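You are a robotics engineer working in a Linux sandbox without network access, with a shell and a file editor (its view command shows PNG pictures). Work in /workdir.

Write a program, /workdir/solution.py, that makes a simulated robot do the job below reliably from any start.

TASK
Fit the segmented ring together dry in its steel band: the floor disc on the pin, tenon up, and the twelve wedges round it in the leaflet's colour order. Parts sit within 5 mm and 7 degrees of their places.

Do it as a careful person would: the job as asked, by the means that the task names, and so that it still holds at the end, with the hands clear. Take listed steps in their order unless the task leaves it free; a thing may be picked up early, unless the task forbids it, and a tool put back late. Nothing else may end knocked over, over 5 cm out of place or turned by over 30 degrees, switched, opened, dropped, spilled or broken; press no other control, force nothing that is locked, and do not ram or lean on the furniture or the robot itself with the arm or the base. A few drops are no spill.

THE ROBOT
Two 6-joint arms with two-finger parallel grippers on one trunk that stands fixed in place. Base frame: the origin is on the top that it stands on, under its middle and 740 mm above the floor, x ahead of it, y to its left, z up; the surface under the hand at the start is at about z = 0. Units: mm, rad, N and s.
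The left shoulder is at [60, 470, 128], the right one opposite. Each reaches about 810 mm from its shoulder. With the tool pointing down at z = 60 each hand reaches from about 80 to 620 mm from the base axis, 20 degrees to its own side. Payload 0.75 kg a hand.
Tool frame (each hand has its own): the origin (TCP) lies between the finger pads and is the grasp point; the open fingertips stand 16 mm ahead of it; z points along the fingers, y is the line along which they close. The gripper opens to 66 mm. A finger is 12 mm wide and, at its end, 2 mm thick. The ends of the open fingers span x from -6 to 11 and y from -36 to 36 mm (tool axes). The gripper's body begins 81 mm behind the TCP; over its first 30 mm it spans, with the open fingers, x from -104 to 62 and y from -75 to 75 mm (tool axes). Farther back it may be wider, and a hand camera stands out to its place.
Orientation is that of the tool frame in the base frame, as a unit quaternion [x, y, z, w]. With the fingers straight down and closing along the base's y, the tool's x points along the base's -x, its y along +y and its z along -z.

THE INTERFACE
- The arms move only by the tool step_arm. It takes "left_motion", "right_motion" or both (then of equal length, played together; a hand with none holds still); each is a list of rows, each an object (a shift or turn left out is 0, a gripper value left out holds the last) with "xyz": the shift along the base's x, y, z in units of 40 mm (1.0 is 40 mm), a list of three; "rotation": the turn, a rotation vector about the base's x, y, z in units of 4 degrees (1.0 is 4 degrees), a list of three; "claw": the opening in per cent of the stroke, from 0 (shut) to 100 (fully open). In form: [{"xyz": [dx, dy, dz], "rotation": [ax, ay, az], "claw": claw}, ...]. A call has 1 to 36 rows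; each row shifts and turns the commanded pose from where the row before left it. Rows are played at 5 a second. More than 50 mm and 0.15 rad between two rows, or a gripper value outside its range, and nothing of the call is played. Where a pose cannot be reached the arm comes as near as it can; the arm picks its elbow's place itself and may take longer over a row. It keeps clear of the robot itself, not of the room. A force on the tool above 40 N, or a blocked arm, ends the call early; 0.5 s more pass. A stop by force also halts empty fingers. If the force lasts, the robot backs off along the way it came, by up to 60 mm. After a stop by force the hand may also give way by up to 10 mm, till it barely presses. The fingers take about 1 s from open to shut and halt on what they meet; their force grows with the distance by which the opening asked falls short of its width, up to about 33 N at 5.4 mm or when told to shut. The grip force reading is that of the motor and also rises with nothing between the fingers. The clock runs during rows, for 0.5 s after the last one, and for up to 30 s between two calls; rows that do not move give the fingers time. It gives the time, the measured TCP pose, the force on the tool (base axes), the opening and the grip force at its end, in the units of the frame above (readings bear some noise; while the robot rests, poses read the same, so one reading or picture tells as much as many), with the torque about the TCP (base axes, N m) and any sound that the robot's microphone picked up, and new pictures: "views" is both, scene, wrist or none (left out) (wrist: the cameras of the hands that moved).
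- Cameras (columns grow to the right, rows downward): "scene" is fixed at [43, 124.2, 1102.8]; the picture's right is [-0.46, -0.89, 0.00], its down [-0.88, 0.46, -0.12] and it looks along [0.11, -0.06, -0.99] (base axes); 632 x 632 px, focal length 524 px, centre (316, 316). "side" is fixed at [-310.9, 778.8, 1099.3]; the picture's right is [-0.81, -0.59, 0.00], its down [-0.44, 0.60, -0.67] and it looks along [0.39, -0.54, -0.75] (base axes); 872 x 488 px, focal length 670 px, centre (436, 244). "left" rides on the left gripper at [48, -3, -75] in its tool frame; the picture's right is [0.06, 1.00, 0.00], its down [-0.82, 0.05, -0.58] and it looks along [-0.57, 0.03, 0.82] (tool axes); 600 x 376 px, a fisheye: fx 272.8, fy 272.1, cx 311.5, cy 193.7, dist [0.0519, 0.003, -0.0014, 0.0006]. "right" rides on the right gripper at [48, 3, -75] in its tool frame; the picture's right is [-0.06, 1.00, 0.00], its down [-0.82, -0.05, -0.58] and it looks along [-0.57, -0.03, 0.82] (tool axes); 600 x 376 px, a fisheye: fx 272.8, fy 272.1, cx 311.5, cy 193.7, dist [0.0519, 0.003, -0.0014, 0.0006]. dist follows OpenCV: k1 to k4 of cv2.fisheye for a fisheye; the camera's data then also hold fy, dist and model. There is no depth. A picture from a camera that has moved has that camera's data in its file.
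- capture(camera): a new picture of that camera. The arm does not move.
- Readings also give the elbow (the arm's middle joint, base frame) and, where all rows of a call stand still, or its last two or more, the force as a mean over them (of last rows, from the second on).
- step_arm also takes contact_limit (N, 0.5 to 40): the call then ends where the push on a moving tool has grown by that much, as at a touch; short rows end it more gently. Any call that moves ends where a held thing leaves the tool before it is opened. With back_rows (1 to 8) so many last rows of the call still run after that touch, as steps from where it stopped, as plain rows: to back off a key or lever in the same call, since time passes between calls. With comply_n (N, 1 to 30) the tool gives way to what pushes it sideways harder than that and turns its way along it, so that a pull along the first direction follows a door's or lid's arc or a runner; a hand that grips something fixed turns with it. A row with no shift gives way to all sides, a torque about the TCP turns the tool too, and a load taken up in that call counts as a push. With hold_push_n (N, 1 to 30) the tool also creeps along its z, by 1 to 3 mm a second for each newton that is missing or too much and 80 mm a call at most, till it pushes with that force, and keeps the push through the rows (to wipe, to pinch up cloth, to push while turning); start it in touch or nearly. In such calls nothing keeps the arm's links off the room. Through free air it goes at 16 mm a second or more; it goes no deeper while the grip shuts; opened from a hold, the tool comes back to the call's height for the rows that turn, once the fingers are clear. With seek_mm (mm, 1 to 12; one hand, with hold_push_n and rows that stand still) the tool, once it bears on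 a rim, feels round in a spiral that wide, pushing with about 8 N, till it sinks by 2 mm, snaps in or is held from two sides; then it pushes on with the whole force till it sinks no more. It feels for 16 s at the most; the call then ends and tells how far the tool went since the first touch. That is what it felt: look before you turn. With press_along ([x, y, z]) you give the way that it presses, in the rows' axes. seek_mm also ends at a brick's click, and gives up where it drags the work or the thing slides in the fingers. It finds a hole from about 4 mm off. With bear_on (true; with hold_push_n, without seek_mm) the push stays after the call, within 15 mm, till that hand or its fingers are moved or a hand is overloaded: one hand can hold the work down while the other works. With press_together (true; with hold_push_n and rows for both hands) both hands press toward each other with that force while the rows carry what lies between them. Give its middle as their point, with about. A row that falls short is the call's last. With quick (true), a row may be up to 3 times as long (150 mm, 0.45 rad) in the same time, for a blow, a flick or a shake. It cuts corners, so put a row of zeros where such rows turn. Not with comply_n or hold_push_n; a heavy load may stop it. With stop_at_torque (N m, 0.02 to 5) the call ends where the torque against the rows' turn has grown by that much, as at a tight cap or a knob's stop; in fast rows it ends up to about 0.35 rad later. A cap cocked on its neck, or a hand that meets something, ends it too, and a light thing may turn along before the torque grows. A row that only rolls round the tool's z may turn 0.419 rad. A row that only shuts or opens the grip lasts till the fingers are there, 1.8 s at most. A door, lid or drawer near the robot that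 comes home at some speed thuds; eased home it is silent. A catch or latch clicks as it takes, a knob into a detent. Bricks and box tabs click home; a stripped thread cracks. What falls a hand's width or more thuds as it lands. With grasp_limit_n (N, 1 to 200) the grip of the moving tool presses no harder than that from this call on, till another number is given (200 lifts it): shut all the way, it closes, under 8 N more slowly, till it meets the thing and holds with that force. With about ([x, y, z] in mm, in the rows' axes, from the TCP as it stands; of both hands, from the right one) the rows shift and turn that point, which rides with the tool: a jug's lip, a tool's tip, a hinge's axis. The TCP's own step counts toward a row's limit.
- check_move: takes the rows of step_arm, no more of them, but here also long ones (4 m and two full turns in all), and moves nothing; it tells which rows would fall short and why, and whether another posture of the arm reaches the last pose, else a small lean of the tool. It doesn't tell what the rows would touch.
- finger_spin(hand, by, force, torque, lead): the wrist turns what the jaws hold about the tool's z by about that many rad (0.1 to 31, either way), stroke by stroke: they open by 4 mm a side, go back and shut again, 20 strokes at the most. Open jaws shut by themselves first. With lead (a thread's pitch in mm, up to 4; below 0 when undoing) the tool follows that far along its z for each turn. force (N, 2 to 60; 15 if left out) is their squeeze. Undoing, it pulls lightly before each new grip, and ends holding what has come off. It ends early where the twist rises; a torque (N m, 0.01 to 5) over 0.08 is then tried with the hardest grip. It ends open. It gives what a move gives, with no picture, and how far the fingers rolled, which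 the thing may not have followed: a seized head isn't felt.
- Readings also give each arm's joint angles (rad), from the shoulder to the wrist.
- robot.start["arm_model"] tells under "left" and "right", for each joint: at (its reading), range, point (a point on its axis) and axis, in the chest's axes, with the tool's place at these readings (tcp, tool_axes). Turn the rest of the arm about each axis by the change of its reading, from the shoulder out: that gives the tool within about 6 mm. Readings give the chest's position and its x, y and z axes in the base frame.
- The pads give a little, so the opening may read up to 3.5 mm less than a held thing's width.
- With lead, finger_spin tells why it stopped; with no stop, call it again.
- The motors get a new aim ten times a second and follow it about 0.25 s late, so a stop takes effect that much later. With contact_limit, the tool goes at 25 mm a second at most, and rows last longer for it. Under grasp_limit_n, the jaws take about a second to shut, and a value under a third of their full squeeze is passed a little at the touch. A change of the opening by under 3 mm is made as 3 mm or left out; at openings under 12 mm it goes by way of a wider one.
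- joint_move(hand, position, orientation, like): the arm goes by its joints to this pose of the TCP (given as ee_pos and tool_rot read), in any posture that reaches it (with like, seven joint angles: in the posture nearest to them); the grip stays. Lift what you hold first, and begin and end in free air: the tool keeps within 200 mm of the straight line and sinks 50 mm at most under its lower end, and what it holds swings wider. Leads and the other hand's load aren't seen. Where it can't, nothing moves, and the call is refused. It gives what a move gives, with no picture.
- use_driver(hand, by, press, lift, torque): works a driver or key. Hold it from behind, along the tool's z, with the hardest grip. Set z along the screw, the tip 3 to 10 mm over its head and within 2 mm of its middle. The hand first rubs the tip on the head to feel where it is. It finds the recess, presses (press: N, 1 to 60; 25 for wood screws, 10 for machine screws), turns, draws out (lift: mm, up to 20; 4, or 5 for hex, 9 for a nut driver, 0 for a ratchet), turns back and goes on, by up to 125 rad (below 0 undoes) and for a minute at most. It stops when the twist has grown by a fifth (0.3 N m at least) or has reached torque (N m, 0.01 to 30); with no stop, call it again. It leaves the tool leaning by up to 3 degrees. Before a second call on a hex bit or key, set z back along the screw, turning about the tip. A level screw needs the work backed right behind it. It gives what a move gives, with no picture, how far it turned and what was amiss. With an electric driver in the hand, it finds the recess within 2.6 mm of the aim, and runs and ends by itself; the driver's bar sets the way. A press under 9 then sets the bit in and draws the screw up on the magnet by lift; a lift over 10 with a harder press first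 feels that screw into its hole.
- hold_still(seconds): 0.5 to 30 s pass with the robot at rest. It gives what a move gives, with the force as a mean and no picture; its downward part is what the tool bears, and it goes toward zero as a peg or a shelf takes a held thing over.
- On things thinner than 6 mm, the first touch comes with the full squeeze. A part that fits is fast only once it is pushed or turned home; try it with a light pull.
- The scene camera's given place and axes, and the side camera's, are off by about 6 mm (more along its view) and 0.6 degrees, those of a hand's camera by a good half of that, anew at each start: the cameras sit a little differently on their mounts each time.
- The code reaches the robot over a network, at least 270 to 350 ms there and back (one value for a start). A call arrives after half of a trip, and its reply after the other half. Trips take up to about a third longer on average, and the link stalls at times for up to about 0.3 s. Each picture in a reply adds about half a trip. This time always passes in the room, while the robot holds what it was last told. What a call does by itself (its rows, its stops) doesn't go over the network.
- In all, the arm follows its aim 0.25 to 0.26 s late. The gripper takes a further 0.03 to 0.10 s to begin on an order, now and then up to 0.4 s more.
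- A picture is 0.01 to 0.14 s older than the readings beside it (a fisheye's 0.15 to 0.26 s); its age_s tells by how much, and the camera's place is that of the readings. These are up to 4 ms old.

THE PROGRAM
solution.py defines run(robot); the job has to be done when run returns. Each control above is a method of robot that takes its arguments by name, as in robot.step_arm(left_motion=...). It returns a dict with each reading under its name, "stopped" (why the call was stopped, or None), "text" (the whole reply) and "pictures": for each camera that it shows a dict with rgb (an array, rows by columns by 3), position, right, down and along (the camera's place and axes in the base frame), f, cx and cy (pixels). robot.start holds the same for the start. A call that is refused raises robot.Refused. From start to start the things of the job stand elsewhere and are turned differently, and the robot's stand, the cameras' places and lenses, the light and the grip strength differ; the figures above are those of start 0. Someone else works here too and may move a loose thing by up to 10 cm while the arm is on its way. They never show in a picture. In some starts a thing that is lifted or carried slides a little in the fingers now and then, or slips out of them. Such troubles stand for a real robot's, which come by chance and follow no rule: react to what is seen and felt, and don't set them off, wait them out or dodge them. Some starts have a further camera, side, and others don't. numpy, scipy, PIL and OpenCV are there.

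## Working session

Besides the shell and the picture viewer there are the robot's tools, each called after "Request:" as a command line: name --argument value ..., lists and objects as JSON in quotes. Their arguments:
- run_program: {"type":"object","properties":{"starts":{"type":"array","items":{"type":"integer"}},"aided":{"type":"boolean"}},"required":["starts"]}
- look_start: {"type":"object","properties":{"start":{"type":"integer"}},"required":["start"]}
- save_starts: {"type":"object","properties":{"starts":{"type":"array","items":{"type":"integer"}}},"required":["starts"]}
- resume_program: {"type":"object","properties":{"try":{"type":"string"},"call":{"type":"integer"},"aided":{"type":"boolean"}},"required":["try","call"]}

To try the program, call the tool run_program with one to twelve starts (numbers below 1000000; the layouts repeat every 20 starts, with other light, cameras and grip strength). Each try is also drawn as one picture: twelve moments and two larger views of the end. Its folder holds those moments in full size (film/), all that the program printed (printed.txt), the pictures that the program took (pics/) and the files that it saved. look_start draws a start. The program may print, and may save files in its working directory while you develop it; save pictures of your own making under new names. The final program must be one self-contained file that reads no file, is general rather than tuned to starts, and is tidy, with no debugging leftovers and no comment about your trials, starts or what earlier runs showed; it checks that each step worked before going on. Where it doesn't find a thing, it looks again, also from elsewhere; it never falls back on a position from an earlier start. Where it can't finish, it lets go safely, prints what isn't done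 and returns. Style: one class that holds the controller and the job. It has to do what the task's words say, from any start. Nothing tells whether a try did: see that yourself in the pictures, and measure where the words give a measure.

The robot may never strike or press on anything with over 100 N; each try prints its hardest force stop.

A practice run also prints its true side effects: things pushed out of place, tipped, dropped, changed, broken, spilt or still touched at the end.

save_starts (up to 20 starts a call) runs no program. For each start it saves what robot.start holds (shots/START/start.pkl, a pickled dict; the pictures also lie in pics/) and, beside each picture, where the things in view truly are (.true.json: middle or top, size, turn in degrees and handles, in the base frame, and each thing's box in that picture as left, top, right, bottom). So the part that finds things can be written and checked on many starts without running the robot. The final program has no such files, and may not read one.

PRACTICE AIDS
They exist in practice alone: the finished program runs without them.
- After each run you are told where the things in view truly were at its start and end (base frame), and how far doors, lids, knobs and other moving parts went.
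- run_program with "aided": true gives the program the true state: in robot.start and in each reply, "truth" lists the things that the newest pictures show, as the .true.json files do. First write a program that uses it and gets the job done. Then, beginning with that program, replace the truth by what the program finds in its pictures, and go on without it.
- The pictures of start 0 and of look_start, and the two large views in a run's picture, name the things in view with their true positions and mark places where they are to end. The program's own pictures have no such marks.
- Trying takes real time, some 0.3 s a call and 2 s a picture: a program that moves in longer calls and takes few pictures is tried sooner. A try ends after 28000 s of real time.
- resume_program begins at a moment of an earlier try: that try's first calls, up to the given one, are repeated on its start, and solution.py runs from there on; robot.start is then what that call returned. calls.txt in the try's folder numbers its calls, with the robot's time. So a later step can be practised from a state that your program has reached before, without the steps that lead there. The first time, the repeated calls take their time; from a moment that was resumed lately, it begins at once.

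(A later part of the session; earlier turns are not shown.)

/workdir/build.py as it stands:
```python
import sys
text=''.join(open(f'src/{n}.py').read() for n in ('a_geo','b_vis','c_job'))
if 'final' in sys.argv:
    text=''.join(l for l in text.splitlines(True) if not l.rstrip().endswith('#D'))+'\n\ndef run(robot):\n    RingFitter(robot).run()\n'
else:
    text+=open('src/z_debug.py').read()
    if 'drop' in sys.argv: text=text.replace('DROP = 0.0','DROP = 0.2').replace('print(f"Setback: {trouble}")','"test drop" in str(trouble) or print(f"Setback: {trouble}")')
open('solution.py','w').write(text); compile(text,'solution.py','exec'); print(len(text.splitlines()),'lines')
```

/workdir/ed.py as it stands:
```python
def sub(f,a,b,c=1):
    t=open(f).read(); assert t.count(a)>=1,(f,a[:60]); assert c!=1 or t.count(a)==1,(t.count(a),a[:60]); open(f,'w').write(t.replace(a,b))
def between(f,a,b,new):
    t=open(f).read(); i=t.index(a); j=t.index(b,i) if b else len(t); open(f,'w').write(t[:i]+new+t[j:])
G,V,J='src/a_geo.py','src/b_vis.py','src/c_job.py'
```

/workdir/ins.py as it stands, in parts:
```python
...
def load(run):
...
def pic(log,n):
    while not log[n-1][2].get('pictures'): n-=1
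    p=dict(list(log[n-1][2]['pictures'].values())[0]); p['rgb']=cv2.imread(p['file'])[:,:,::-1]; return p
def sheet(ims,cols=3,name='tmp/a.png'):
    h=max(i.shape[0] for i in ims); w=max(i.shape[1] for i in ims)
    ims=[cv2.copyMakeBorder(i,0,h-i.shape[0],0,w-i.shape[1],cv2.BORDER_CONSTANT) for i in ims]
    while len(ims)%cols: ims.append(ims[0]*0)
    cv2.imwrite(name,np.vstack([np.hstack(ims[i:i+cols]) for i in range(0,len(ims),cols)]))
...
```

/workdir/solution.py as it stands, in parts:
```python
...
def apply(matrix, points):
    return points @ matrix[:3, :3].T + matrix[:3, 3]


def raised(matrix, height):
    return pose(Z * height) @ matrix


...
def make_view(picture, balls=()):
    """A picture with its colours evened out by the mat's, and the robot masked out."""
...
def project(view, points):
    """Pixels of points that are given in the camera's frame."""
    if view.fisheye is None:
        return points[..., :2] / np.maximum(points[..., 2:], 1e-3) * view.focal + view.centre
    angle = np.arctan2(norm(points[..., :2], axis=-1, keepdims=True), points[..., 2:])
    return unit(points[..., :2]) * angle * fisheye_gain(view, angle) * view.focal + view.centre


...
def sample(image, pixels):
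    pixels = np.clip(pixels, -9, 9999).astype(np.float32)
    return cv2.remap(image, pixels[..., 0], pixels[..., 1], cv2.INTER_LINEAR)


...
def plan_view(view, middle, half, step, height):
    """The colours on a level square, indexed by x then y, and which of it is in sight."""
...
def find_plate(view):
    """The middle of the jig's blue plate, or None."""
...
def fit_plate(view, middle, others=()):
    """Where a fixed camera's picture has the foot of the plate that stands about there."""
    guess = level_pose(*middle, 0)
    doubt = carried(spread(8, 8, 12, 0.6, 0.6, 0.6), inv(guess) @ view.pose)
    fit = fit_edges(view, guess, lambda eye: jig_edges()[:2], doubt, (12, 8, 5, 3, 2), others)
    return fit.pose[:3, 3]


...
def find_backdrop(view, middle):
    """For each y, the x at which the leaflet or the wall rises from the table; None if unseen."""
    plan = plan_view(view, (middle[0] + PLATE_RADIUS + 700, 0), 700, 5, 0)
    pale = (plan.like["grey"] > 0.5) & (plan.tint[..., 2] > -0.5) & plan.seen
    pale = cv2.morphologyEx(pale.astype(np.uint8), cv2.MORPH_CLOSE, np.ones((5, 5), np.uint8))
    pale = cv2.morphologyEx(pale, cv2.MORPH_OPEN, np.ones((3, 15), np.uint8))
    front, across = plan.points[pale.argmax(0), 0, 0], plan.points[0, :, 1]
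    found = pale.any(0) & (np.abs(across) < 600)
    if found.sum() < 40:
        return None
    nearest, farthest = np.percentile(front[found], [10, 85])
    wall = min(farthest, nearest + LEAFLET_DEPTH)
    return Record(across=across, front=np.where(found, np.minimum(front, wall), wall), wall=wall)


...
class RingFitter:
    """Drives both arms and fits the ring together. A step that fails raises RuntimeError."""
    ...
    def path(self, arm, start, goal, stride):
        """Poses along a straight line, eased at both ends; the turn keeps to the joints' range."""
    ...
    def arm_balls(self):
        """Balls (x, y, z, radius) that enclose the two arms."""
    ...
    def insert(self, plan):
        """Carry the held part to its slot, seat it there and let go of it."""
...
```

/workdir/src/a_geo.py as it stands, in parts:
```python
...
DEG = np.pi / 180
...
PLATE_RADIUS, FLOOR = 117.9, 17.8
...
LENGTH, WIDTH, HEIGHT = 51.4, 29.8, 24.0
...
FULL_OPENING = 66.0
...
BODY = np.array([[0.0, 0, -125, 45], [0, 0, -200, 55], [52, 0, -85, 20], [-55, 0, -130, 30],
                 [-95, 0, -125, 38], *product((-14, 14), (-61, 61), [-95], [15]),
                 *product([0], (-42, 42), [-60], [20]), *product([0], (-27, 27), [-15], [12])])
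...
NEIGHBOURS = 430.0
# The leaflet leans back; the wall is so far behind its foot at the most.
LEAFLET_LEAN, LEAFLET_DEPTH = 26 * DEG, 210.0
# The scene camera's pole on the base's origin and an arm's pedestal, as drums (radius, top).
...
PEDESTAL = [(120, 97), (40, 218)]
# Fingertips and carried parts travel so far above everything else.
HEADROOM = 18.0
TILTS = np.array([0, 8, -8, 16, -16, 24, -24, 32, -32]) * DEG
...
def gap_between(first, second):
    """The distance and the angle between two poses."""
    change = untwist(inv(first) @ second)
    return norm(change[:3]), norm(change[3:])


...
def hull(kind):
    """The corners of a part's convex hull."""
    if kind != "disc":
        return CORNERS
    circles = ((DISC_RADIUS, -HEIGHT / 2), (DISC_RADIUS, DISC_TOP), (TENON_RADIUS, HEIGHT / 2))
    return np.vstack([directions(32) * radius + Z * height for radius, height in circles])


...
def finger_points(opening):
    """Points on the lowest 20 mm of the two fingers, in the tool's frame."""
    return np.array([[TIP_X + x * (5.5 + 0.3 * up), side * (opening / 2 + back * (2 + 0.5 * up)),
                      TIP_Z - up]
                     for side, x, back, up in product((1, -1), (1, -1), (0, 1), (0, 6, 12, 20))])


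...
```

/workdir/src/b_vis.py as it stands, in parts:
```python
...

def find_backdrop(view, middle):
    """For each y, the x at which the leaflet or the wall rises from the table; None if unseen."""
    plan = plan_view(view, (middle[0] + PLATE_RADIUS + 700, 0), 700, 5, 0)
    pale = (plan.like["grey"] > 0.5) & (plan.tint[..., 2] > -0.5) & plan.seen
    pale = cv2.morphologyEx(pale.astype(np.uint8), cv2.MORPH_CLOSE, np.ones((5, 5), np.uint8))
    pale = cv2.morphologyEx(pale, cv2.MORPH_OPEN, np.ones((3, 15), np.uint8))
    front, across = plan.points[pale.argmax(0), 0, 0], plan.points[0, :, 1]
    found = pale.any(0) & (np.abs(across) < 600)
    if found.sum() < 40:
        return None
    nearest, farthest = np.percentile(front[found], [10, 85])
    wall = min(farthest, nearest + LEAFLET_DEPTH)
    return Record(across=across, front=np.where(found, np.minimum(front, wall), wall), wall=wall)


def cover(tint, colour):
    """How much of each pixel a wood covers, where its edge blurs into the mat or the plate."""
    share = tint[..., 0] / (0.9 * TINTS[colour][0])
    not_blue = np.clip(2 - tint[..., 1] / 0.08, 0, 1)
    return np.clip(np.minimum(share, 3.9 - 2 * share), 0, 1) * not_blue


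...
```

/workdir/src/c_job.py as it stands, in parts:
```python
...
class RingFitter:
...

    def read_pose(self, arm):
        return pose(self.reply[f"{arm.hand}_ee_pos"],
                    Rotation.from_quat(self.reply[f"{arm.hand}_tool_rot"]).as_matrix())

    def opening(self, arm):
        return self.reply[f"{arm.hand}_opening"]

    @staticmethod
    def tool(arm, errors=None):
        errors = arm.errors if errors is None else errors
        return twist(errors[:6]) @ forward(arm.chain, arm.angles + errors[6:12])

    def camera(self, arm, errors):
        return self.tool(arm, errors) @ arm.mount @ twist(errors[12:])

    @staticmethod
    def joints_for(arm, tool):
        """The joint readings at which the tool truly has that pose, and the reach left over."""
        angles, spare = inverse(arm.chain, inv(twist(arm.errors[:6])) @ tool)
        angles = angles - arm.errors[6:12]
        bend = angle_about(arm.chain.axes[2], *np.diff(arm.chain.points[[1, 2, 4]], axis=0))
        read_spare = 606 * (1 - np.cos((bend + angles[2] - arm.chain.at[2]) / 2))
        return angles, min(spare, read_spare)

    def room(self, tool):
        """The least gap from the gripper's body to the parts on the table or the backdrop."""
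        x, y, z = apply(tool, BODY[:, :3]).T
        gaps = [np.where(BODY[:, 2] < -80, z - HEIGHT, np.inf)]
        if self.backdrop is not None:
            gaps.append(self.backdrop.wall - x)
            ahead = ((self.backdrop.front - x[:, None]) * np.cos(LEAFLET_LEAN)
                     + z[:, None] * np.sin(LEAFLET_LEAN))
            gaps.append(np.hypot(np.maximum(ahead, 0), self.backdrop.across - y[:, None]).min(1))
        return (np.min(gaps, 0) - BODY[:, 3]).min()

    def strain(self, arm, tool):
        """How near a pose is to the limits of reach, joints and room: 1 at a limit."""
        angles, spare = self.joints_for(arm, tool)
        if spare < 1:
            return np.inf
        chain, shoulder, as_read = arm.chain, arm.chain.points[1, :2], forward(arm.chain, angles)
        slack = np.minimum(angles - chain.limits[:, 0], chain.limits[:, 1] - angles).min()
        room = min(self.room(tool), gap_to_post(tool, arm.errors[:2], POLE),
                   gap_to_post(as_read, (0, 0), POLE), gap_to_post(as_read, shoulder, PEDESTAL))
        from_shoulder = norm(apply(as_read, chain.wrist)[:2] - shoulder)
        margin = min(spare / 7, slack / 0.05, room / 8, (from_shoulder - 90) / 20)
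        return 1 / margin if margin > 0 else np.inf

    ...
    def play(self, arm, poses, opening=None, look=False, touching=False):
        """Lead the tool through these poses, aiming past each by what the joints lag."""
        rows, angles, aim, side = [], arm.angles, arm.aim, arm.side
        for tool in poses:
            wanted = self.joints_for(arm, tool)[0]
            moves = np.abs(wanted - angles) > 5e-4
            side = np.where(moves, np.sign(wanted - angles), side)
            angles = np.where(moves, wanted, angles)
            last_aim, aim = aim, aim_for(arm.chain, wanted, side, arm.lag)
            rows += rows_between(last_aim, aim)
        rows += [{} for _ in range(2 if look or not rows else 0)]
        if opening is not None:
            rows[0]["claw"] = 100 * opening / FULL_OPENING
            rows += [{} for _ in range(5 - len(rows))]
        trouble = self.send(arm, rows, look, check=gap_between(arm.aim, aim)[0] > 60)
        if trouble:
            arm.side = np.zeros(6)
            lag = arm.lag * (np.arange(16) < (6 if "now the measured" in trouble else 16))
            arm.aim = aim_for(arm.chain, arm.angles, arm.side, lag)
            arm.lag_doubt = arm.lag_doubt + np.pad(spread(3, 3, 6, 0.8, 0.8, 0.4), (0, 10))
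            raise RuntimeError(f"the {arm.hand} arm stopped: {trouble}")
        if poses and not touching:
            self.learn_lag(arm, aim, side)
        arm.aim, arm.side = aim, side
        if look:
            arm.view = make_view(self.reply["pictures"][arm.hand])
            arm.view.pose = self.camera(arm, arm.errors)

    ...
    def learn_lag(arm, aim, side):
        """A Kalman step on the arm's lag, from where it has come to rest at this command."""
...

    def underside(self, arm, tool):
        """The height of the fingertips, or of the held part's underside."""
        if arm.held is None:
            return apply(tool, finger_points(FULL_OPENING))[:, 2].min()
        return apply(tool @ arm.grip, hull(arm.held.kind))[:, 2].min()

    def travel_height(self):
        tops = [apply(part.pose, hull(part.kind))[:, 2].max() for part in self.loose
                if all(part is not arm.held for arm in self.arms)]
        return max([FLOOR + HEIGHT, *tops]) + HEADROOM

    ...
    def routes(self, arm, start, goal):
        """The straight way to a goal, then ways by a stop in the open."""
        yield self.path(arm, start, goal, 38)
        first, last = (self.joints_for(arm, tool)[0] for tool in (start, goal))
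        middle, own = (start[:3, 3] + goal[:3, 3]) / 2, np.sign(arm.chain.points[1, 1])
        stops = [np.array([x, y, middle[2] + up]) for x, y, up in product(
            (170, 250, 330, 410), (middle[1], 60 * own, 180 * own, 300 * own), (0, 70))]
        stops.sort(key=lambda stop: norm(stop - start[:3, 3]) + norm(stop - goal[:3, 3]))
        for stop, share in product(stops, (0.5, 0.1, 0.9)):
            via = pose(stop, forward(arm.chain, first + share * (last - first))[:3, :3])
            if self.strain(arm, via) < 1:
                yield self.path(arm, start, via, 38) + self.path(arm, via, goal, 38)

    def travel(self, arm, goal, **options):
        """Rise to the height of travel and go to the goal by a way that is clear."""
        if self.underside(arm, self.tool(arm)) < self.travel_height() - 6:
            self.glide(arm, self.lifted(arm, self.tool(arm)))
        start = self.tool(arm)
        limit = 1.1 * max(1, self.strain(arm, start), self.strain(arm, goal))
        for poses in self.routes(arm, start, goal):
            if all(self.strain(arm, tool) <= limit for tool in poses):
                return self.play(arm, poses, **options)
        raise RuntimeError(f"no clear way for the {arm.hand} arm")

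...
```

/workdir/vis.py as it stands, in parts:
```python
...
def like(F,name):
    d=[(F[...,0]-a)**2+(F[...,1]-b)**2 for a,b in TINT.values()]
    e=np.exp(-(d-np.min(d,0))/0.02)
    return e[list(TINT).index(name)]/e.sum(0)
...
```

View /workdir/tmp/a.png

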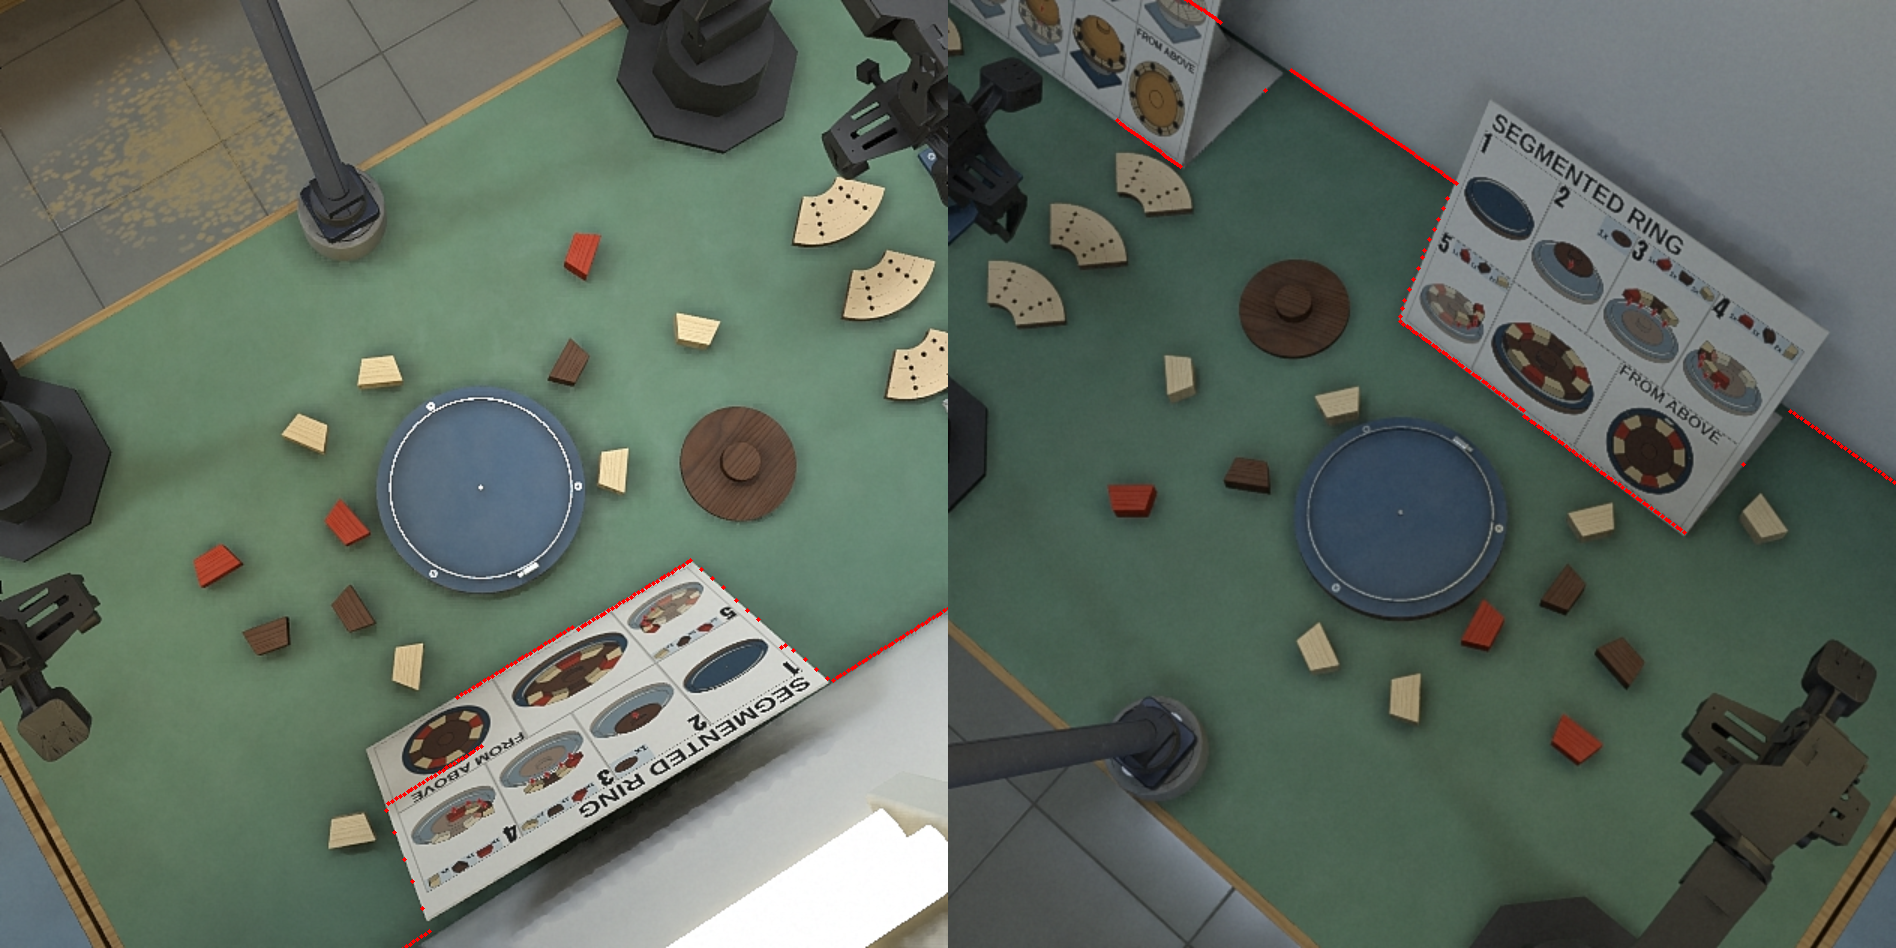

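```bash
cd /workdir && cat > tmp/b2.py <<'EOF'
import sys,pickle,json,glob; sys.path.insert(0,'.')
from ins import *
import solution as S
from numpy.linalg import inv
np.set_printoptions(precision=2,suppress=True,linewidth=220)
ims=[]
for run in sys.argv[1:]:
    st,log=load(run)
    n=[i+1 for i,l in enumerate(log) if l[0]=='capture'][0]
    p=pic(log,n); v=S.make_view(p); m=S.find_plate(v); *m,h=S.fit_plate(v,m); v.pose=S.raised(v.pose,-h)
    plan=S.plan_view(v,(m[0]+S.PLATE_RADIUS+700,0),700,5,0)
    rgb=S.sample(v.rgb,S.project(v,S.apply(inv(v.pose),plan.points)))
    a=np.clip(rgb[:80,:,::-1],0,255).astype(np.uint8)
    def g(x): return cv2.cvtColor(np.clip(x[:80]*255,0,255).astype(np.uint8),cv2.COLOR_GRAY2BGR)
    ims+=[cv2.resize(x,None,fx=2,fy=2,interpolation=0) for x in (a,g(plan.like['grey']),g(plan.like['table']))]
    if '149' in run: print(plan.tint[12:24:2,84:104:4].transpose(2,0,1))
sheet(ims,3)
EOF
python3 tmp/b2.py runs/018_start{149,109,17,122,138,146,140,114,121}
```

```text
[[[ 0.02  0.03  0.03  0.02  0.03]
  [ 0.24  0.23  0.23  0.22  0.22]
  [ 0.24  0.21  0.8   0.3   0.16]
  [ 0.23  0.31  0.56  0.47  0.35]
  [ 0.21  0.49  0.48  0.48  0.46]
  [ 0.23  0.33  0.47  0.47  0.39]]

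 [[ 0.    0.    0.01  0.    0.01]
  [ 0.12  0.1   0.12  0.13  0.13]
  [ 0.12  0.15  0.06 -0.04  0.23]
  [ 0.12 -0.06  0.01  0.01 -0.  ]
  [ 0.14 -0.04  0.01  0.02  0.03]
  [ 0.14 -0.1   0.01  0.04 -0.06]]

 [[-0.29 -0.28 -0.3  -0.31 -0.31]
  [ 0.13  0.05  0.07  0.1   0.15]
  [ 0.21 -0.23 -0.99 -0.03 -1.03]
  [ 0.22  0.01 -1.06 -1.   -0.29]
  [-0.02 -1.01 -1.03 -0.91 -0.96]
  [ 0.21  0.03 -1.   -0.99 -0.64]]]
```

View /workdir/tmp/a.png

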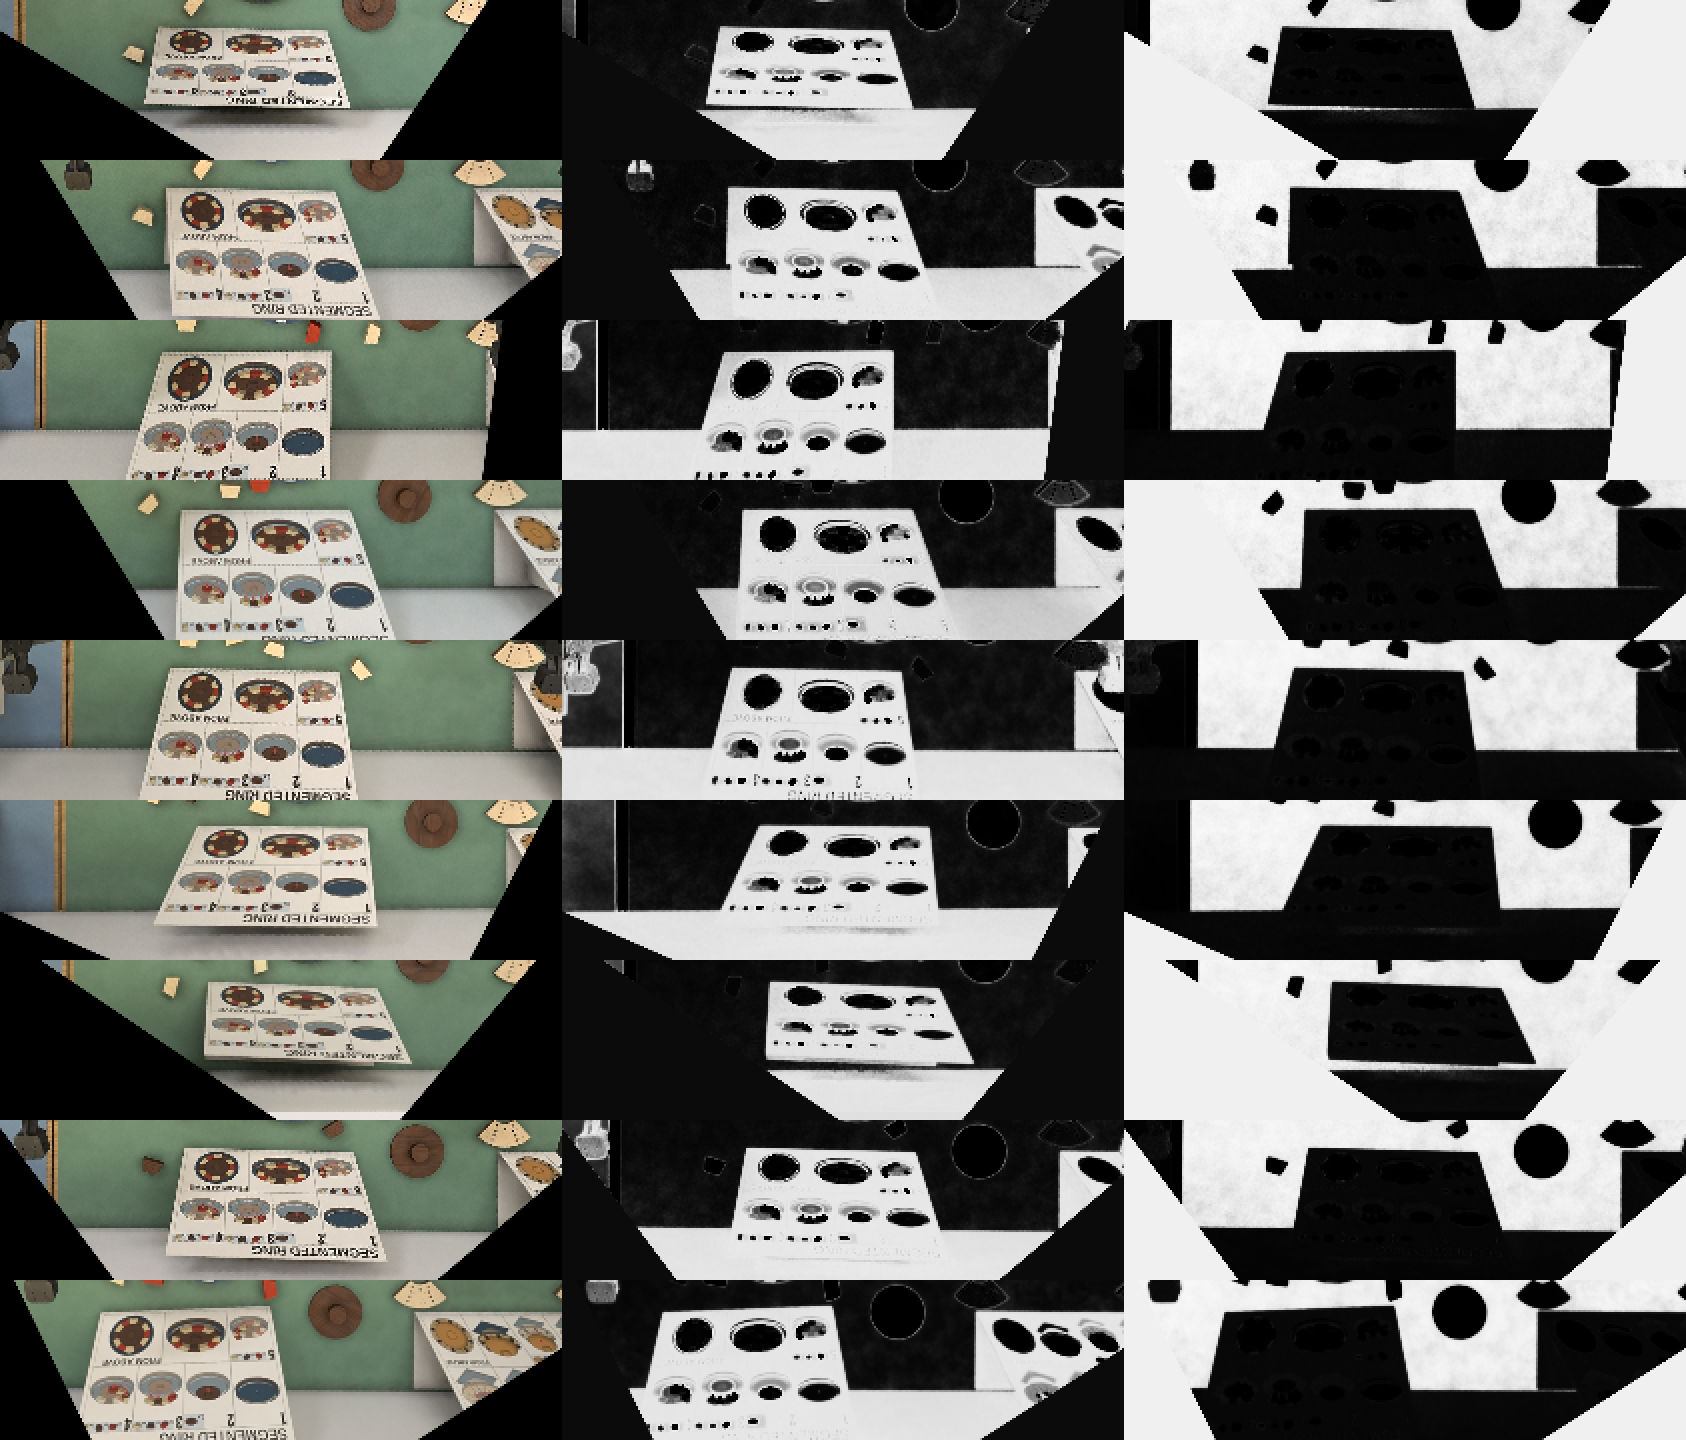

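```bash
cd /workdir && cat > tmp/e.py <<'EOF'
from ed import *
sub(V,'''    pale = cv2.morphologyEx(pale.astype(np.uint8), cv2.MORPH_CLOSE, np.ones((5, 5), np.uint8))
    pale = cv2.morphologyEx(pale, cv2.MORPH_OPEN, np.ones((3, 15), np.uint8))
''','''    # Drop the pale fringes of other things, bridge the leaflet's drawings, and keep what is wide.
    for operation, size in ((cv2.MORPH_OPEN, (3, 3)), (cv2.MORPH_CLOSE, (5, 33)),
                            (cv2.MORPH_OPEN, (3, 15))):
        pale = cv2.morphologyEx(pale.astype(np.uint8), operation, np.ones(size))
''')
EOF
PYTHONPATH=. python3 tmp/e.py && python3 build.py && cat > tmp/b3.py <<'EOF'
import sys,pickle,json,glob,re; sys.path.insert(0,'.')
from ins import *
import solution as S
from numpy.linalg import inv
np.set_printoptions(precision=0,suppress=True,linewidth=220)
plates=pickle.load(open('tmp/plates.pkl','rb'))
leaf={}
for f in glob.glob('shots/*/pics/*.true.json'):
    for t in json.load(open(f))['things']:
        if t['name']=='leaflet':
            i=int(f.split('/')[1])%20
            if abs(t['centre'][1]-plates[i][0][1])<200: leaf[i]=t
print(leaf[9])
def check(name,i,v):
    m=S.find_plate(v)
    if m is None: return print(name,'no plate')
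    *m,h=S.fit_plate(v,m); v.pose=S.raised(v.pose,-h); b=S.find_backdrop(v,m)
    if b is None: return print(name,'none')
    sh=np.array(m)-plates[i%20][0]; t=leaf[i%20]; yaw=(t['turn_deg'] if 'turn_deg' in t else [x for k,x in t.items() if 'turn' in k or 'yaw' in k][0])+90
    y=b.across-sh[1]-t['centre'][1]; f=b.front-sh[0]-t['centre'][0]+y*np.tan(np.radians(yaw))
    inside=np.abs(y)<195; near=(f<np.median(f[inside])+15)&(np.abs(y)<400)
    print(name,'foot',np.percentile(f[inside],[0,50,100]),'ends',y[near].min().round(),y[near].max().round(),'wall',round(b.wall-sh[0]-t['centre'][0]), '<<<' if np.ptp(f[inside])>15 or abs(y[near].min()+205)>25 or abs(y[near].max()-205)>25 else '')
for run in sorted(glob.glob('runs/01[01248]*')):
    st,log=load(run); i=int(run.split('start')[1])
    n=[k+1 for k,l in enumerate(log) if l[0]=='capture'][0]
    r=[l[2] for l in log[:n] if 'left_elbow' in l[2]]
    class R: start=st
    J=S.RingFitter(R); J.reply=r[-1] if r else st
    check(run,i,S.make_view(pic(log,n),J.arm_balls()))
EOF
python3 tmp/b3.py
```

```text
1796 lines
{'name': 'leaflet', 'centre': [641.0, -81.0, 133.0], 'size': [420.0, 193.0, 265.0], 'yaw': -92.0, 'tilt': 0, 'foot_top_z': [0.0, 265.0], 'box': [19, 197, 279, 450]}
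runs/010_start10 foot [-95. -92. -90.] ends -211.0 214.0 wall 115 
runs/010_start4 foot [-95. -95. -90.] ends -214.0 211.0 wall 100 
runs/011_start0 foot [-95. -91. -88.] ends -215.0 210.0 wall 111 
runs/011_start1 foot [-97. -93. -32.] ends -108.0 212.0 wall 104 <<<
runs/011_start2 foot [-93. -93. -93.] ends -212.0 213.0 wall 107 
runs/011_start3 foot [-95. -91. -89.] ends -214.0 211.0 wall 113 
runs/011_start5 foot [-93. -93. -93.] ends -212.0 208.0 wall 107 
runs/011_start6 foot [-96. -93. -91.] ends -209.0 216.0 wall 116 
runs/012_start11 foot [-95. -93. -90.] ends -207.0 213.0 wall 103 
runs/012_start13 foot [-92. -92. -92.] ends -209.0 216.0 wall 98 
runs/012_start6 foot [-96. -93. -91.] ends -209.0 216.0 wall 116 
runs/012_start7 foot [-97. -92. -92.] ends -213.0 217.0 wall 108 
runs/012_start8 foot [-96. -93. -89.] ends -214.0 211.0 wall 113 
runs/012_start9 foot [-98. -93. -89.] ends -208.0 217.0 wall 114 
runs/014_start14 foot [-99. -96. -92.] ends -207.0 218.0 wall 99 
runs/014_start15 foot [-92. -92. -92.] ends -208.0 212.0 wall 108 
runs/014_start16 foot [-94. -94. -89.] ends -213.0 207.0 wall 116 
runs/014_start17 foot [-96. -91. -91.] ends -216.0 209.0 wall 104 
runs/014_start18 foot [-96. -93. -90.] ends -208.0 217.0 wall 107 
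runs/014_start19 foot [-96. -96. -91.] ends -214.0 211.0 wall 99 
runs/014_start8 foot [-96. -93. -89.] ends -214.0 211.0 wall 113 
runs/014_start9 foot [-98. -93. -89.] ends -208.0 217.0 wall 114 
runs/018_start103 foot [-96. -94. -90.] ends -213.0 212.0 wall 113 
runs/018_start109 foot [-98. -94. -89.] ends -204.0 221.0 wall 104 
runs/018_start114 foot [-99. -96. -93.] ends -214.0 216.0 wall 104 
runs/018_start121 foot [-99. -94. -91.] ends -217.0 208.0 wall 109 
runs/018_start122 foot [-98. -93. -93.] ends -211.0 214.0 wall 102 
runs/018_start127 foot [-92. -92. -87.] ends -206.0 219.0 wall 103 
runs/018_start138 foot [-97. -95. -91.] ends -213.0 212.0 wall 107 
runs/018_start140 foot [-97. -92. -83.] ends -203.0 222.0 wall 47 
runs/018_start141 foot [-96. -93. -90.] ends -211.0 214.0 wall 104 
runs/018_start146 foot [-98. -94. -91.] ends -218.0 212.0 wall 116 
runs/018_start149 foot [-98. -95. -89.] ends -204.0 221.0 wall 104 
runs/018_start17 foot [-96. -91. -91.] ends -216.0 209.0 wall 104 
```

```bash
cd /workdir && cat > tmp/b4.py <<'EOF'
import sys,pickle,json,glob,re; sys.path.insert(0,'.')
from ins import *
import solution as S
from numpy.linalg import inv
np.set_printoptions(precision=0,suppress=True,linewidth=220)
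plates=pickle.load(open('tmp/plates.pkl','rb'))
leaf={}
for f in glob.glob('shots/*/pics/*.true.json'):
    for t in json.load(open(f))['things']:
        if t['name']=='leaflet':
            i=int(f.split('/')[1])%20
            if abs(t['centre'][1]-plates[i][0][1])<200: leaf[i]=t
data=[]
def add(name,i,v):
    m=S.find_plate(v)
    if m is None: return
    *m,h=S.fit_plate(v,m); v.pose=S.raised(v.pose,-h); data.append((name,i,v,np.array(m)))
for run in sorted(glob.glob('runs/01[01248]*')):
    st,log=load(run); i=int(run.split('start')[1])
    n=[k+1 for k,l in enumerate(log) if l[0]=='capture'][0]
    r=[l[2] for l in log[:n] if 'left_elbow' in l[2]]
    class R: start=st
    J=S.RingFitter(R); J.reply=r[-1] if r else st
    add(run,i,S.make_view(pic(log,n),J.arm_balls()))
for i in [*range(20),*range(100,160)]:
    st=pickle.load(open(f'shots/{i}/start.pkl','rb'))
    class R: start=st
    J=S.RingFitter(R)
    for cam in ('scene','side'):
        if cam in st['pictures']: add(f'{cam}{i}',i,S.make_view(st['pictures'][cam],J.arm_balls()))
O,C=cv2.MORPH_OPEN,cv2.MORPH_CLOSE
for step,thr,ops in ((5,.5,((C,(5,5)),(O,(3,15)))),(5,.6,((O,(1,13)),)),(5,.6,((C,(3,3)),(O,(1,13)),)),(2.5,.6,((O,(1,25)),)),(2.5,.6,((C,(5,5)),(O,(1,25)),)),(2.5,.5,((C,(5,5)),(O,(1,25)),)),(2.5,.7,((C,(5,5)),(O,(1,25)),))):
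    bad=[];fp=[];n=0
    for name,i,v,m in data:
        plan=S.plan_view(v,(m[0]+S.PLATE_RADIUS+700,0),700,step,0)
        pale=(plan.like['grey']>thr)&(plan.tint[...,2]>-.5)&plan.seen
        for op,size in ops: pale=cv2.morphologyEx(pale.astype(np.uint8),op,np.ones(size))
        front,across=np.where(pale.any(0),plan.points[pale.argmax(0),0,0],2000),plan.points[0,:,1]
        sh=m-plates[i%20][0]; t=leaf[i%20]; k=np.tan(np.radians(t['yaw']+90))
        y=across-sh[1]-t['centre'][1]; foot=t['centre'][0]+sh[0]-93-y*k; f=front-foot
        rows=np.round((foot-plan.points[0,0,0])/step).astype(int); vis=np.all([plan.seen[rows+d,np.arange(len(rows))] for d in (-1,0,1,2,3,4)],0)
        vis=cv2.erode(vis.astype(np.uint8)[None],np.ones((1,int(150/step))))[0]>0
        inside=(np.abs(y)<198)&vis; n+=inside.sum()*step
        if (f[inside]>14).sum()*step>5: bad.append((name[-9:],int((f[inside]>14).sum()*step),int(np.median(f[inside][f[inside]>14]))))
        near=(f<-14)&(np.abs(y)<450)
        if near.any(): fp.append((name[-9:],int(near.sum()*step)))
    print(step,thr,ops,len(data),n/400,'\n  missed',bad,'\n  phantom',fp)
EOF
python3 tmp/b4.py
```

```text
5 0.5 ((3, (5, 5)), (2, (3, 15))) 151 77.35 
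  missed [('2_start13', 95, 80), ('12_start7', 100, 66), ('4_start14', 105, 60), ('_start114', 100, 75), ('_start127', 55, 106), ('_start140', 115, 61), ('_start141', 30, 107), ('_start146', 85, 76), ('_start149', 105, 62), ('side6', 60, 40), ('scene7', 100, 66), ('side8', 30, 49), ('scene13', 95, 80), ('scene14', 70, 60), ('side100', 55, 47), ('side117', 40, 46), ('side122', 35, 50), ('side137', 110, 41), ('scene143', 10, 97), ('scene146', 90, 76), ('scene149', 105, 62), ('side155', 45, 45), ('side156', 55, 63), ('scene158', 70, 102), ('side158', 50, 61)] 
  phantom []
5 0.6 ((2, (1, 13)),) 151 77.35 
  missed [] 
  phantom []
5 0.6 ((3, (3, 3)), (2, (1, 13))) 151 77.35 
  missed [] 
  phantom []
2.5 0.6 ((2, (1, 25)),) 151 78.0875 
  missed [] 
  phantom []
2.5 0.6 ((3, (5, 5)), (2, (1, 25))) 151 78.0875 
  missed [] 
  phantom [('side128', 77)]
2.5 0.5 ((3, (5, 5)), (2, (1, 25))) 151 78.0875 
  missed [] 
  phantom [('side128', 80)]
2.5 0.7 ((3, (5, 5)), (2, (1, 25))) 151 78.0875 
  missed [] 
  phantom []
```

```bash
cd /workdir && cat t_plan.py; cat ed.py; cat > tmp/m1.py <<'EOF'
import sys,pickle,glob; sys.path.insert(0,'.')
from ins import *
import solution as S
np.set_printoptions(precision=0,suppress=True,linewidth=220)
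# distance of the resting pose from the summed commands, for every step_arm call
for run in sorted(glob.glob('runs/018*')):
    st,log=load(run); aim={h:np.array(st[f'{h}_ee_pos']) for h in ('left','right')}; out=[]
    for n,(name,kw,r) in enumerate(log,1):
        if name!='step_arm': continue
        k=[k for k in kw if k.endswith('motion')][0]; h=k[:-7]
        aim[h]=aim[h]+40*np.sum([x.get('xyz',[0,0,0]) for x in kw[k]],0)
        if r['stopped']: aim[h]=np.array(r[f'{h}_ee_pos'])
        out.append((np.linalg.norm(aim[h]-r[f'{h}_ee_pos']),np.linalg.norm(r[f'{h}_contact_force']),n))
    out=np.array(out); print(run, 'lag',out[np.argsort(-out[:,0])[:3]].ravel(),'force',out[np.argsort(-out[:,1])[:3]].ravel())
EOF
python3 tmp/m1.py
```

```text
import pickle,json,time,sys
import numpy as np
import solution as S
from solution import *
np.set_printoptions(precision=0,suppress=True,linewidth=200,legacy='1.25')
plates=pickle.load(open('tmp/plates.pkl','rb'))
RingFitter.debug=lambda s,*a:None
class Rb: pass
for i in map(int,sys.argv[1:]):
    s=pickle.load(open(f'shots/{i}/start.pkl','rb')); rb=Rb(); rb.start=s; t0=time.time()
    J=RingFitter(rb); J.jig=level_pose(*plates[i][0],0)
    T={}
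    for cam in ('scene','side','left','right'):
        for t in json.load(open(f'shots/{i}/pics/000_{cam}.true.json'))['things']: T[(t['name'],*t['centre'])]=t
    for t in T.values():
        if 'wedge' in t['name'] or 'floor disc' in t['name']:
            J.loose.append(Record(kind='disc' if 'disc' in t['name'] else t['name'].split()[0],pose=level_pose(*t['centre'],(t['yaw']+90)*DEG),score=1,seen=True))
    lf=min((t for t in T.values() if t['name']=='leaflet'),key=lambda t:abs(t['centre'][1]-J.jig[1,3]),default=dict(centre=[600,0],yaw=-90))
    ac=np.arange(-700,701,5.); sl=-np.tan((lf['yaw']+90)*DEG); f0=lf['centre'][0]-96; dy=ac-lf['centre'][1]
    J.backdrop=Record(across=ac,front=np.minimum(f0+sl*dy+np.maximum(abs(dy)-210,0)*3.2,f0+200),wall=f0+200)
    out=[]; n=len(J.loose)
    def fake(arm,poses,**k):
        arm.angles=J.joints_for(arm,poses[-1])[0]; fake.rows+=len(poses)
    fake.rows=0; J.play=fake
    for _ in range(30):
        empty=[x for x in SLOTS if x not in J.ring]
        if not empty: break
        p=J.choose(empty[0])
        if p is None:
            k=kind_for(empty[0]); out.append(f'NONE{empty[0]}:{[(q.pose[:2,3],len(J.pick_options(q))) for q in J.loose if q.kind==k]},{len(J.options(k,J.jig@slot_pose(empty[0]),0,False))}'); J.ring[empty[0]]=Record(kind=k,pose=slot_pose(empty[0])); continue
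        try:
            J.call_on(p.arm); J.travel(p.arm,J.hover_over(p.pick)); J.glide(p.arm,p.pick); p.arm.held=p.part; p.arm.grip=inv(p.grasp)
            if p.place is None: p.place=J.spot_for_held(p.arm); out.append('RIGHT')
            J.travel(p.arm,J.lifted(p.arm,p.place))
        except RuntimeError as e: out.append('NOWAY')
        p.arm.held=None
        out.append(f"{p.arm.hand[0]}{round(p.key[2]/DEG) or ''}"+('*' if gap_between(p.part.pose@p.grasp,p.pick)[1]>.05 and p.part.kind!='disc' else '')+(f'>{p.place[:2,3]}' if p.slot is None else ''))
        if p.slot is None: p.part.pose=p.place@inv(p.grasp)
        else:
            J.loose=[q for q in J.loose if q is not p.part]; p.part.pose=slot_pose(p.slot); J.ring[p.slot]=p.part
    print(i,n,J.jig[:2,3],' '.join(out),fake.rows,round(time.time()-t0),flush=True)
def sub(f,a,b,c=1):
    t=open(f).read(); assert t.count(a)>=1,(f,a[:60]); assert c!=1 or t.count(a)==1,(t.count(a),a[:60]); open(f,'w').write(t.replace(a,b))
def between(f,a,b,new):
    t=open(f).read(); i=t.index(a); j=t.index(b,i) if b else len(t); open(f,'w').write(t[:i]+new+t[j:])
G,V,J='src/a_geo.py','src/b_vis.py','src/c_job.py'
runs/018_start103 lag [ 22.   4. 229.  19.   3.  62.  19.   4.  39.] force [ 10.  14. 145.   8.  12.  97.  10.  12. 206.]
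runs/018_start109 lag [23.  4. 83. 22.  4. 49. 20.  3. 98.] force [14. 13. 31.  6. 12. 44. 15. 11. 94.]
runs/018_start114 lag [ 18.   3. 122.  18.   4.  78.  17.   3.  62.] force [ 15.  11. 119.   5.  11. 104.   4.  11. 118.]
runs/018_start121 lag [ 27.   3. 108.  22.  12. 104.  22.   5.  38.] force [  5.  13. 105.   6.  13. 103.   9.  12. 181.]
runs/018_start122 lag [21.  4. 62. 19.  4. 83. 19.  4. 76.] force [ 16.  13. 218.  12.  13. 145.  16.  13. 154.]
runs/018_start127 lag [ 22.   4.  48.  22.   4.  67.  22.   4. 193.] force [18. 14. 63. 19. 13. 79. 15. 13. 30.]
runs/018_start138 lag [ 27.   4.  66.  26.   4. 232.  24.   5.  76.] force [ 21.  14. 229.  18.  14. 156.   2.  12. 158.]
runs/018_start140 lag [ 21.   4. 122.  21.   3. 196.  18.   3. 107.] force [ 14.  15. 103.  14.  15. 104.  12.  13.  17.]
runs/018_start141 lag [ 25.   3. 109.  23.   5.  38.  21.  15. 105.] force [ 20.  16. 151.  21.  15. 105.  19.  15. 155.]
runs/018_start146 lag [ 22.   4. 136.  20.   3. 225.  19.   3. 150.] force [ 15.  14. 146.  14.  13.  17.  12.  13. 202.]
runs/018_start149 lag [ 74.  40. 165.  26.   2. 190.  24.   3. 198.] force [ 74.  40. 165.  23.  14. 180.  11.  14. 188.]
runs/018_start17 lag [ 25.   4.  66.  22.   4. 140.  19.   4. 103.] force [ 13.  12.  12.  17.  12. 221.   1.  12. 228.]
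```

```bash
cd /workdir && cp -r src tmp/src_v18 && cat > tmp/e.py <<'EOF'
from ed import *
between(V,'def find_backdrop','def cover(','''def find_backdrop(view, middle):
    """For each y, the x at which the leaflet or the wall rises from the table; None if unseen."""
    plan = plan_view(view, (middle[0] + PLATE_RADIUS + 700, 0), 700, 5, 0)
    pale = (plan.like["grey"] > 0.6) & (plan.tint[..., 2] > -0.5) & plan.seen
    pale = cv2.morphologyEx(pale.astype(np.uint8), cv2.MORPH_CLOSE, np.ones((3, 3)))
    pale = cv2.morphologyEx(pale, cv2.MORPH_OPEN, np.ones((1, 13)))
    front, across = plan.points[pale.argmax(0), 0, 0], plan.points[0, :, 1]
    found = pale.any(0) & (np.abs(across) < 600)
    if found.sum() < 40:
        return None
    wall = np.percentile(front[found], 15) + LEAFLET_DEPTH
    return Record(across=across, front=np.where(found, np.minimum(front, wall), wall), wall=wall)


''')
sub(G,'''# The leaflet leans back; the wall is so far behind its foot at the most.
LEAFLET_LEAN, LEAFLET_DEPTH = 26 * DEG, 210.0''','''# The leaflet leans back, and the wall is so far behind its foot.
LEAFLET_LEAN, LEAFLET_DEPTH = 26 * DEG, 195.0''')
sub(G,'''# Fingertips and carried parts travel so far above everything else.
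HEADROOM = 18.0''','''# Fingertips and carried parts travel so far above everything else, and so far from the leaflet.
HEADROOM, BERTH = 18.0, 25.0''')
between(J,'    def room(self, tool):','    def strain(','''    def gaps_to_backdrop(self, points):
        """How far each point is from the leaflet and the wall."""
        if self.backdrop is None:
            return np.full(len(points), np.inf)
        x, y, z = points.T[..., None]
        ahead = (self.backdrop.front - x) * np.cos(LEAFLET_LEAN) + z * np.sin(LEAFLET_LEAN)
        gaps = np.hypot(np.maximum(ahead, 0), self.backdrop.across - y)
        return np.minimum(gaps, self.backdrop.wall - x).min(1)

    def room(self, tool):
        """The least gap from the gripper's body to the parts on the table or the backdrop."""
        balls = apply(tool, BODY[:, :3])
        above = np.where(BODY[:, 2] < -80, balls[:, 2] - HEIGHT, np.inf)
        return (np.minimum(above, self.gaps_to_backdrop(balls)) - BODY[:, 3]).min()

''')
between(J,'    def underside(','    def travel_height','''    @staticmethod
    def tip(arm, tool):
        """Points on the fingertips, or the held part's corners."""
        if arm.held is None:
            return apply(tool, finger_points(FULL_OPENING))
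        return apply(tool @ arm.grip, hull(arm.held.kind))

    def underside(self, arm, tool):
        return self.tip(arm, tool)[:, 2].min()

''')
sub(J,'''        stops = [np.array([x, y, middle[2] + up]) for x, y, up in product(
            (170, 250, 330, 410), (middle[1], 60 * own, 180 * own, 300 * own), (0, 70))]
''','''        lanes = middle[1], start[1, 3], goal[1, 3], *(own * np.array([60, 180, 300, 420]))
        stops = [np.array([x, y, middle[2] + up])
                 for x, y, up in product((170, 250, 330, 410), lanes, (0, 70))]
''')
between(J,'        start = self.tool(arm)\n        limit = 1.1','        raise RuntimeError(f"no clear way','''
        def strains(tool):
            gap = self.gaps_to_backdrop(self.tip(arm, tool)).min()
            return np.array([self.strain(arm, tool), BERTH / max(gap, 1)])

        start = self.tool(arm)
        limits = 1.1 * np.max([(1, 1), strains(start), strains(goal)], 0)
        for poses in self.routes(arm, start, goal):
            if all((strains(tool) <= limits).all() for tool in poses):
                return self.play(arm, poses, **options)
''')
sub(J,'''        rows, angles, aim, side = [], arm.angles, arm.aim, arm.side
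''','''        start, rows, angles, aim, side = self.tool(arm), [], arm.angles, arm.aim, arm.side
''')
sub(J,'''        if poses and not touching:
            self.learn_lag(arm, aim, side)
        arm.aim, arm.side = aim, side
''','''        free = poses and not touching
        held_up = free and gap_between(self.tool(arm), poses[-1])[0] > 30
        if free and not held_up:
            self.learn_lag(arm, aim, side)
        arm.aim, arm.side = aim, side
        if held_up:
            self.play(arm, [*poses[::-1], start], touching=True)
            raise RuntimeError(f"something is in the way of the {arm.hand} arm")
''')
EOF
PYTHONPATH=. python3 tmp/e.py && python3 build.py && python3 tmp/b3.py | awk '{print $1,$(NF-1),$NF}' | tr '\n' ';'; echo; (for k in "0 1 2 3 4" "5 6 7 8 9" "10 11 12 13 14" "15 16 17 18 19"; do python3 t_plan.py $k & done; wait) | sort -n
```

```text
1812 lines
{'name': 279, 450]};runs/010_start10 wall 100;runs/010_start4 wall 100;runs/011_start0 wall 101;runs/011_start1 99 <<<;runs/011_start2 wall 102;runs/011_start3 wall 103;runs/011_start5 wall 102;runs/011_start6 wall 101;runs/012_start11 wall 98;runs/012_start13 wall 103;runs/012_start6 wall 101;runs/012_start7 wall 103;runs/012_start8 wall 98;runs/012_start9 wall 99;runs/014_start14 wall 99;runs/014_start15 wall 103;runs/014_start16 wall 106;runs/014_start17 wall 104;runs/014_start18 wall 102;runs/014_start19 wall 99;runs/014_start8 wall 98;runs/014_start9 wall 99;runs/018_start103 wall 103;runs/018_start109 wall 99;runs/018_start114 wall 99;runs/018_start121 wall 99;runs/018_start122 wall 102;runs/018_start127 wall 103;runs/018_start138 wall 102;runs/018_start140 wall 96;runs/018_start141 wall 94;runs/018_start146 wall 101;runs/018_start149 wall 99;runs/018_start17 wall 104;
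0 13 [311.  69.] l r24 l16 l l l r-16 r r r r r r-8 781 16
1 13 [ 357. -180.] l16>[225.  -0.] r r16 r l-32 r r l32 r r-8 r r r r16 756 19
2 13 [357.  20.] l l8 l l l l r-8 r r8 r r r r-8 578 14
3 13 [309.  69.] l l l l l l r-16 r r r r r l 758 17
4 13 [358.  70.] l r-32 l l l16 l l16 r8 r r r r8 l8 726 13
5 13 [307.  21.] l l-8 l l* l l l r r r r r r 516 16
6 13 [308.  70.] l l l l l l8 r-16 r r r r r8 l 626 15
7 13 [358. -30.] l8 r8 l-8 l l l r r r r r-8 r r 665 15
8 13 [308.  71.] l l l l* l l24 r-16 r r r r RIGHT l32>[288. 378.] l r-8 676 16
9 13 [357. -29.] l8 r24 l8 l l l r r r r r r r 724 16
10 13 [307. -29.] l r r8 l l l l l r r r r r 582 16
11 13 [307. -30.] l r8 l l l r r r r r r r r 662 16
12 13 [358.  70.] l r-32 l8* l l l r-16 r8 r r r r8 l-16 608 15
13 13 [308. -30.] l r l l l l r r r r r r r 743 16
14 13 [257.  19.] l r-8 l l l r8 l r r* r r8 r r 729 17
15 13 [358. -30.] l8 r8 l-8 l l8 l l r16 r r r r r 843 15
16 13 [259.  20.] l r16 l l-8 l l r r r r r r r 687 16
17 13 [357.  21.] l r24 l l l8 l r-8 r r r r r r-8 670 14
18 13 [307.  70.] l r24 l32 l24 l l* l r r r r r r-8 751 16
19 13 [358.  70.] l l32 l l l r-32 l r8 r r r* RIGHT l-16>[260. 339.] l16 r-16 807 16
```

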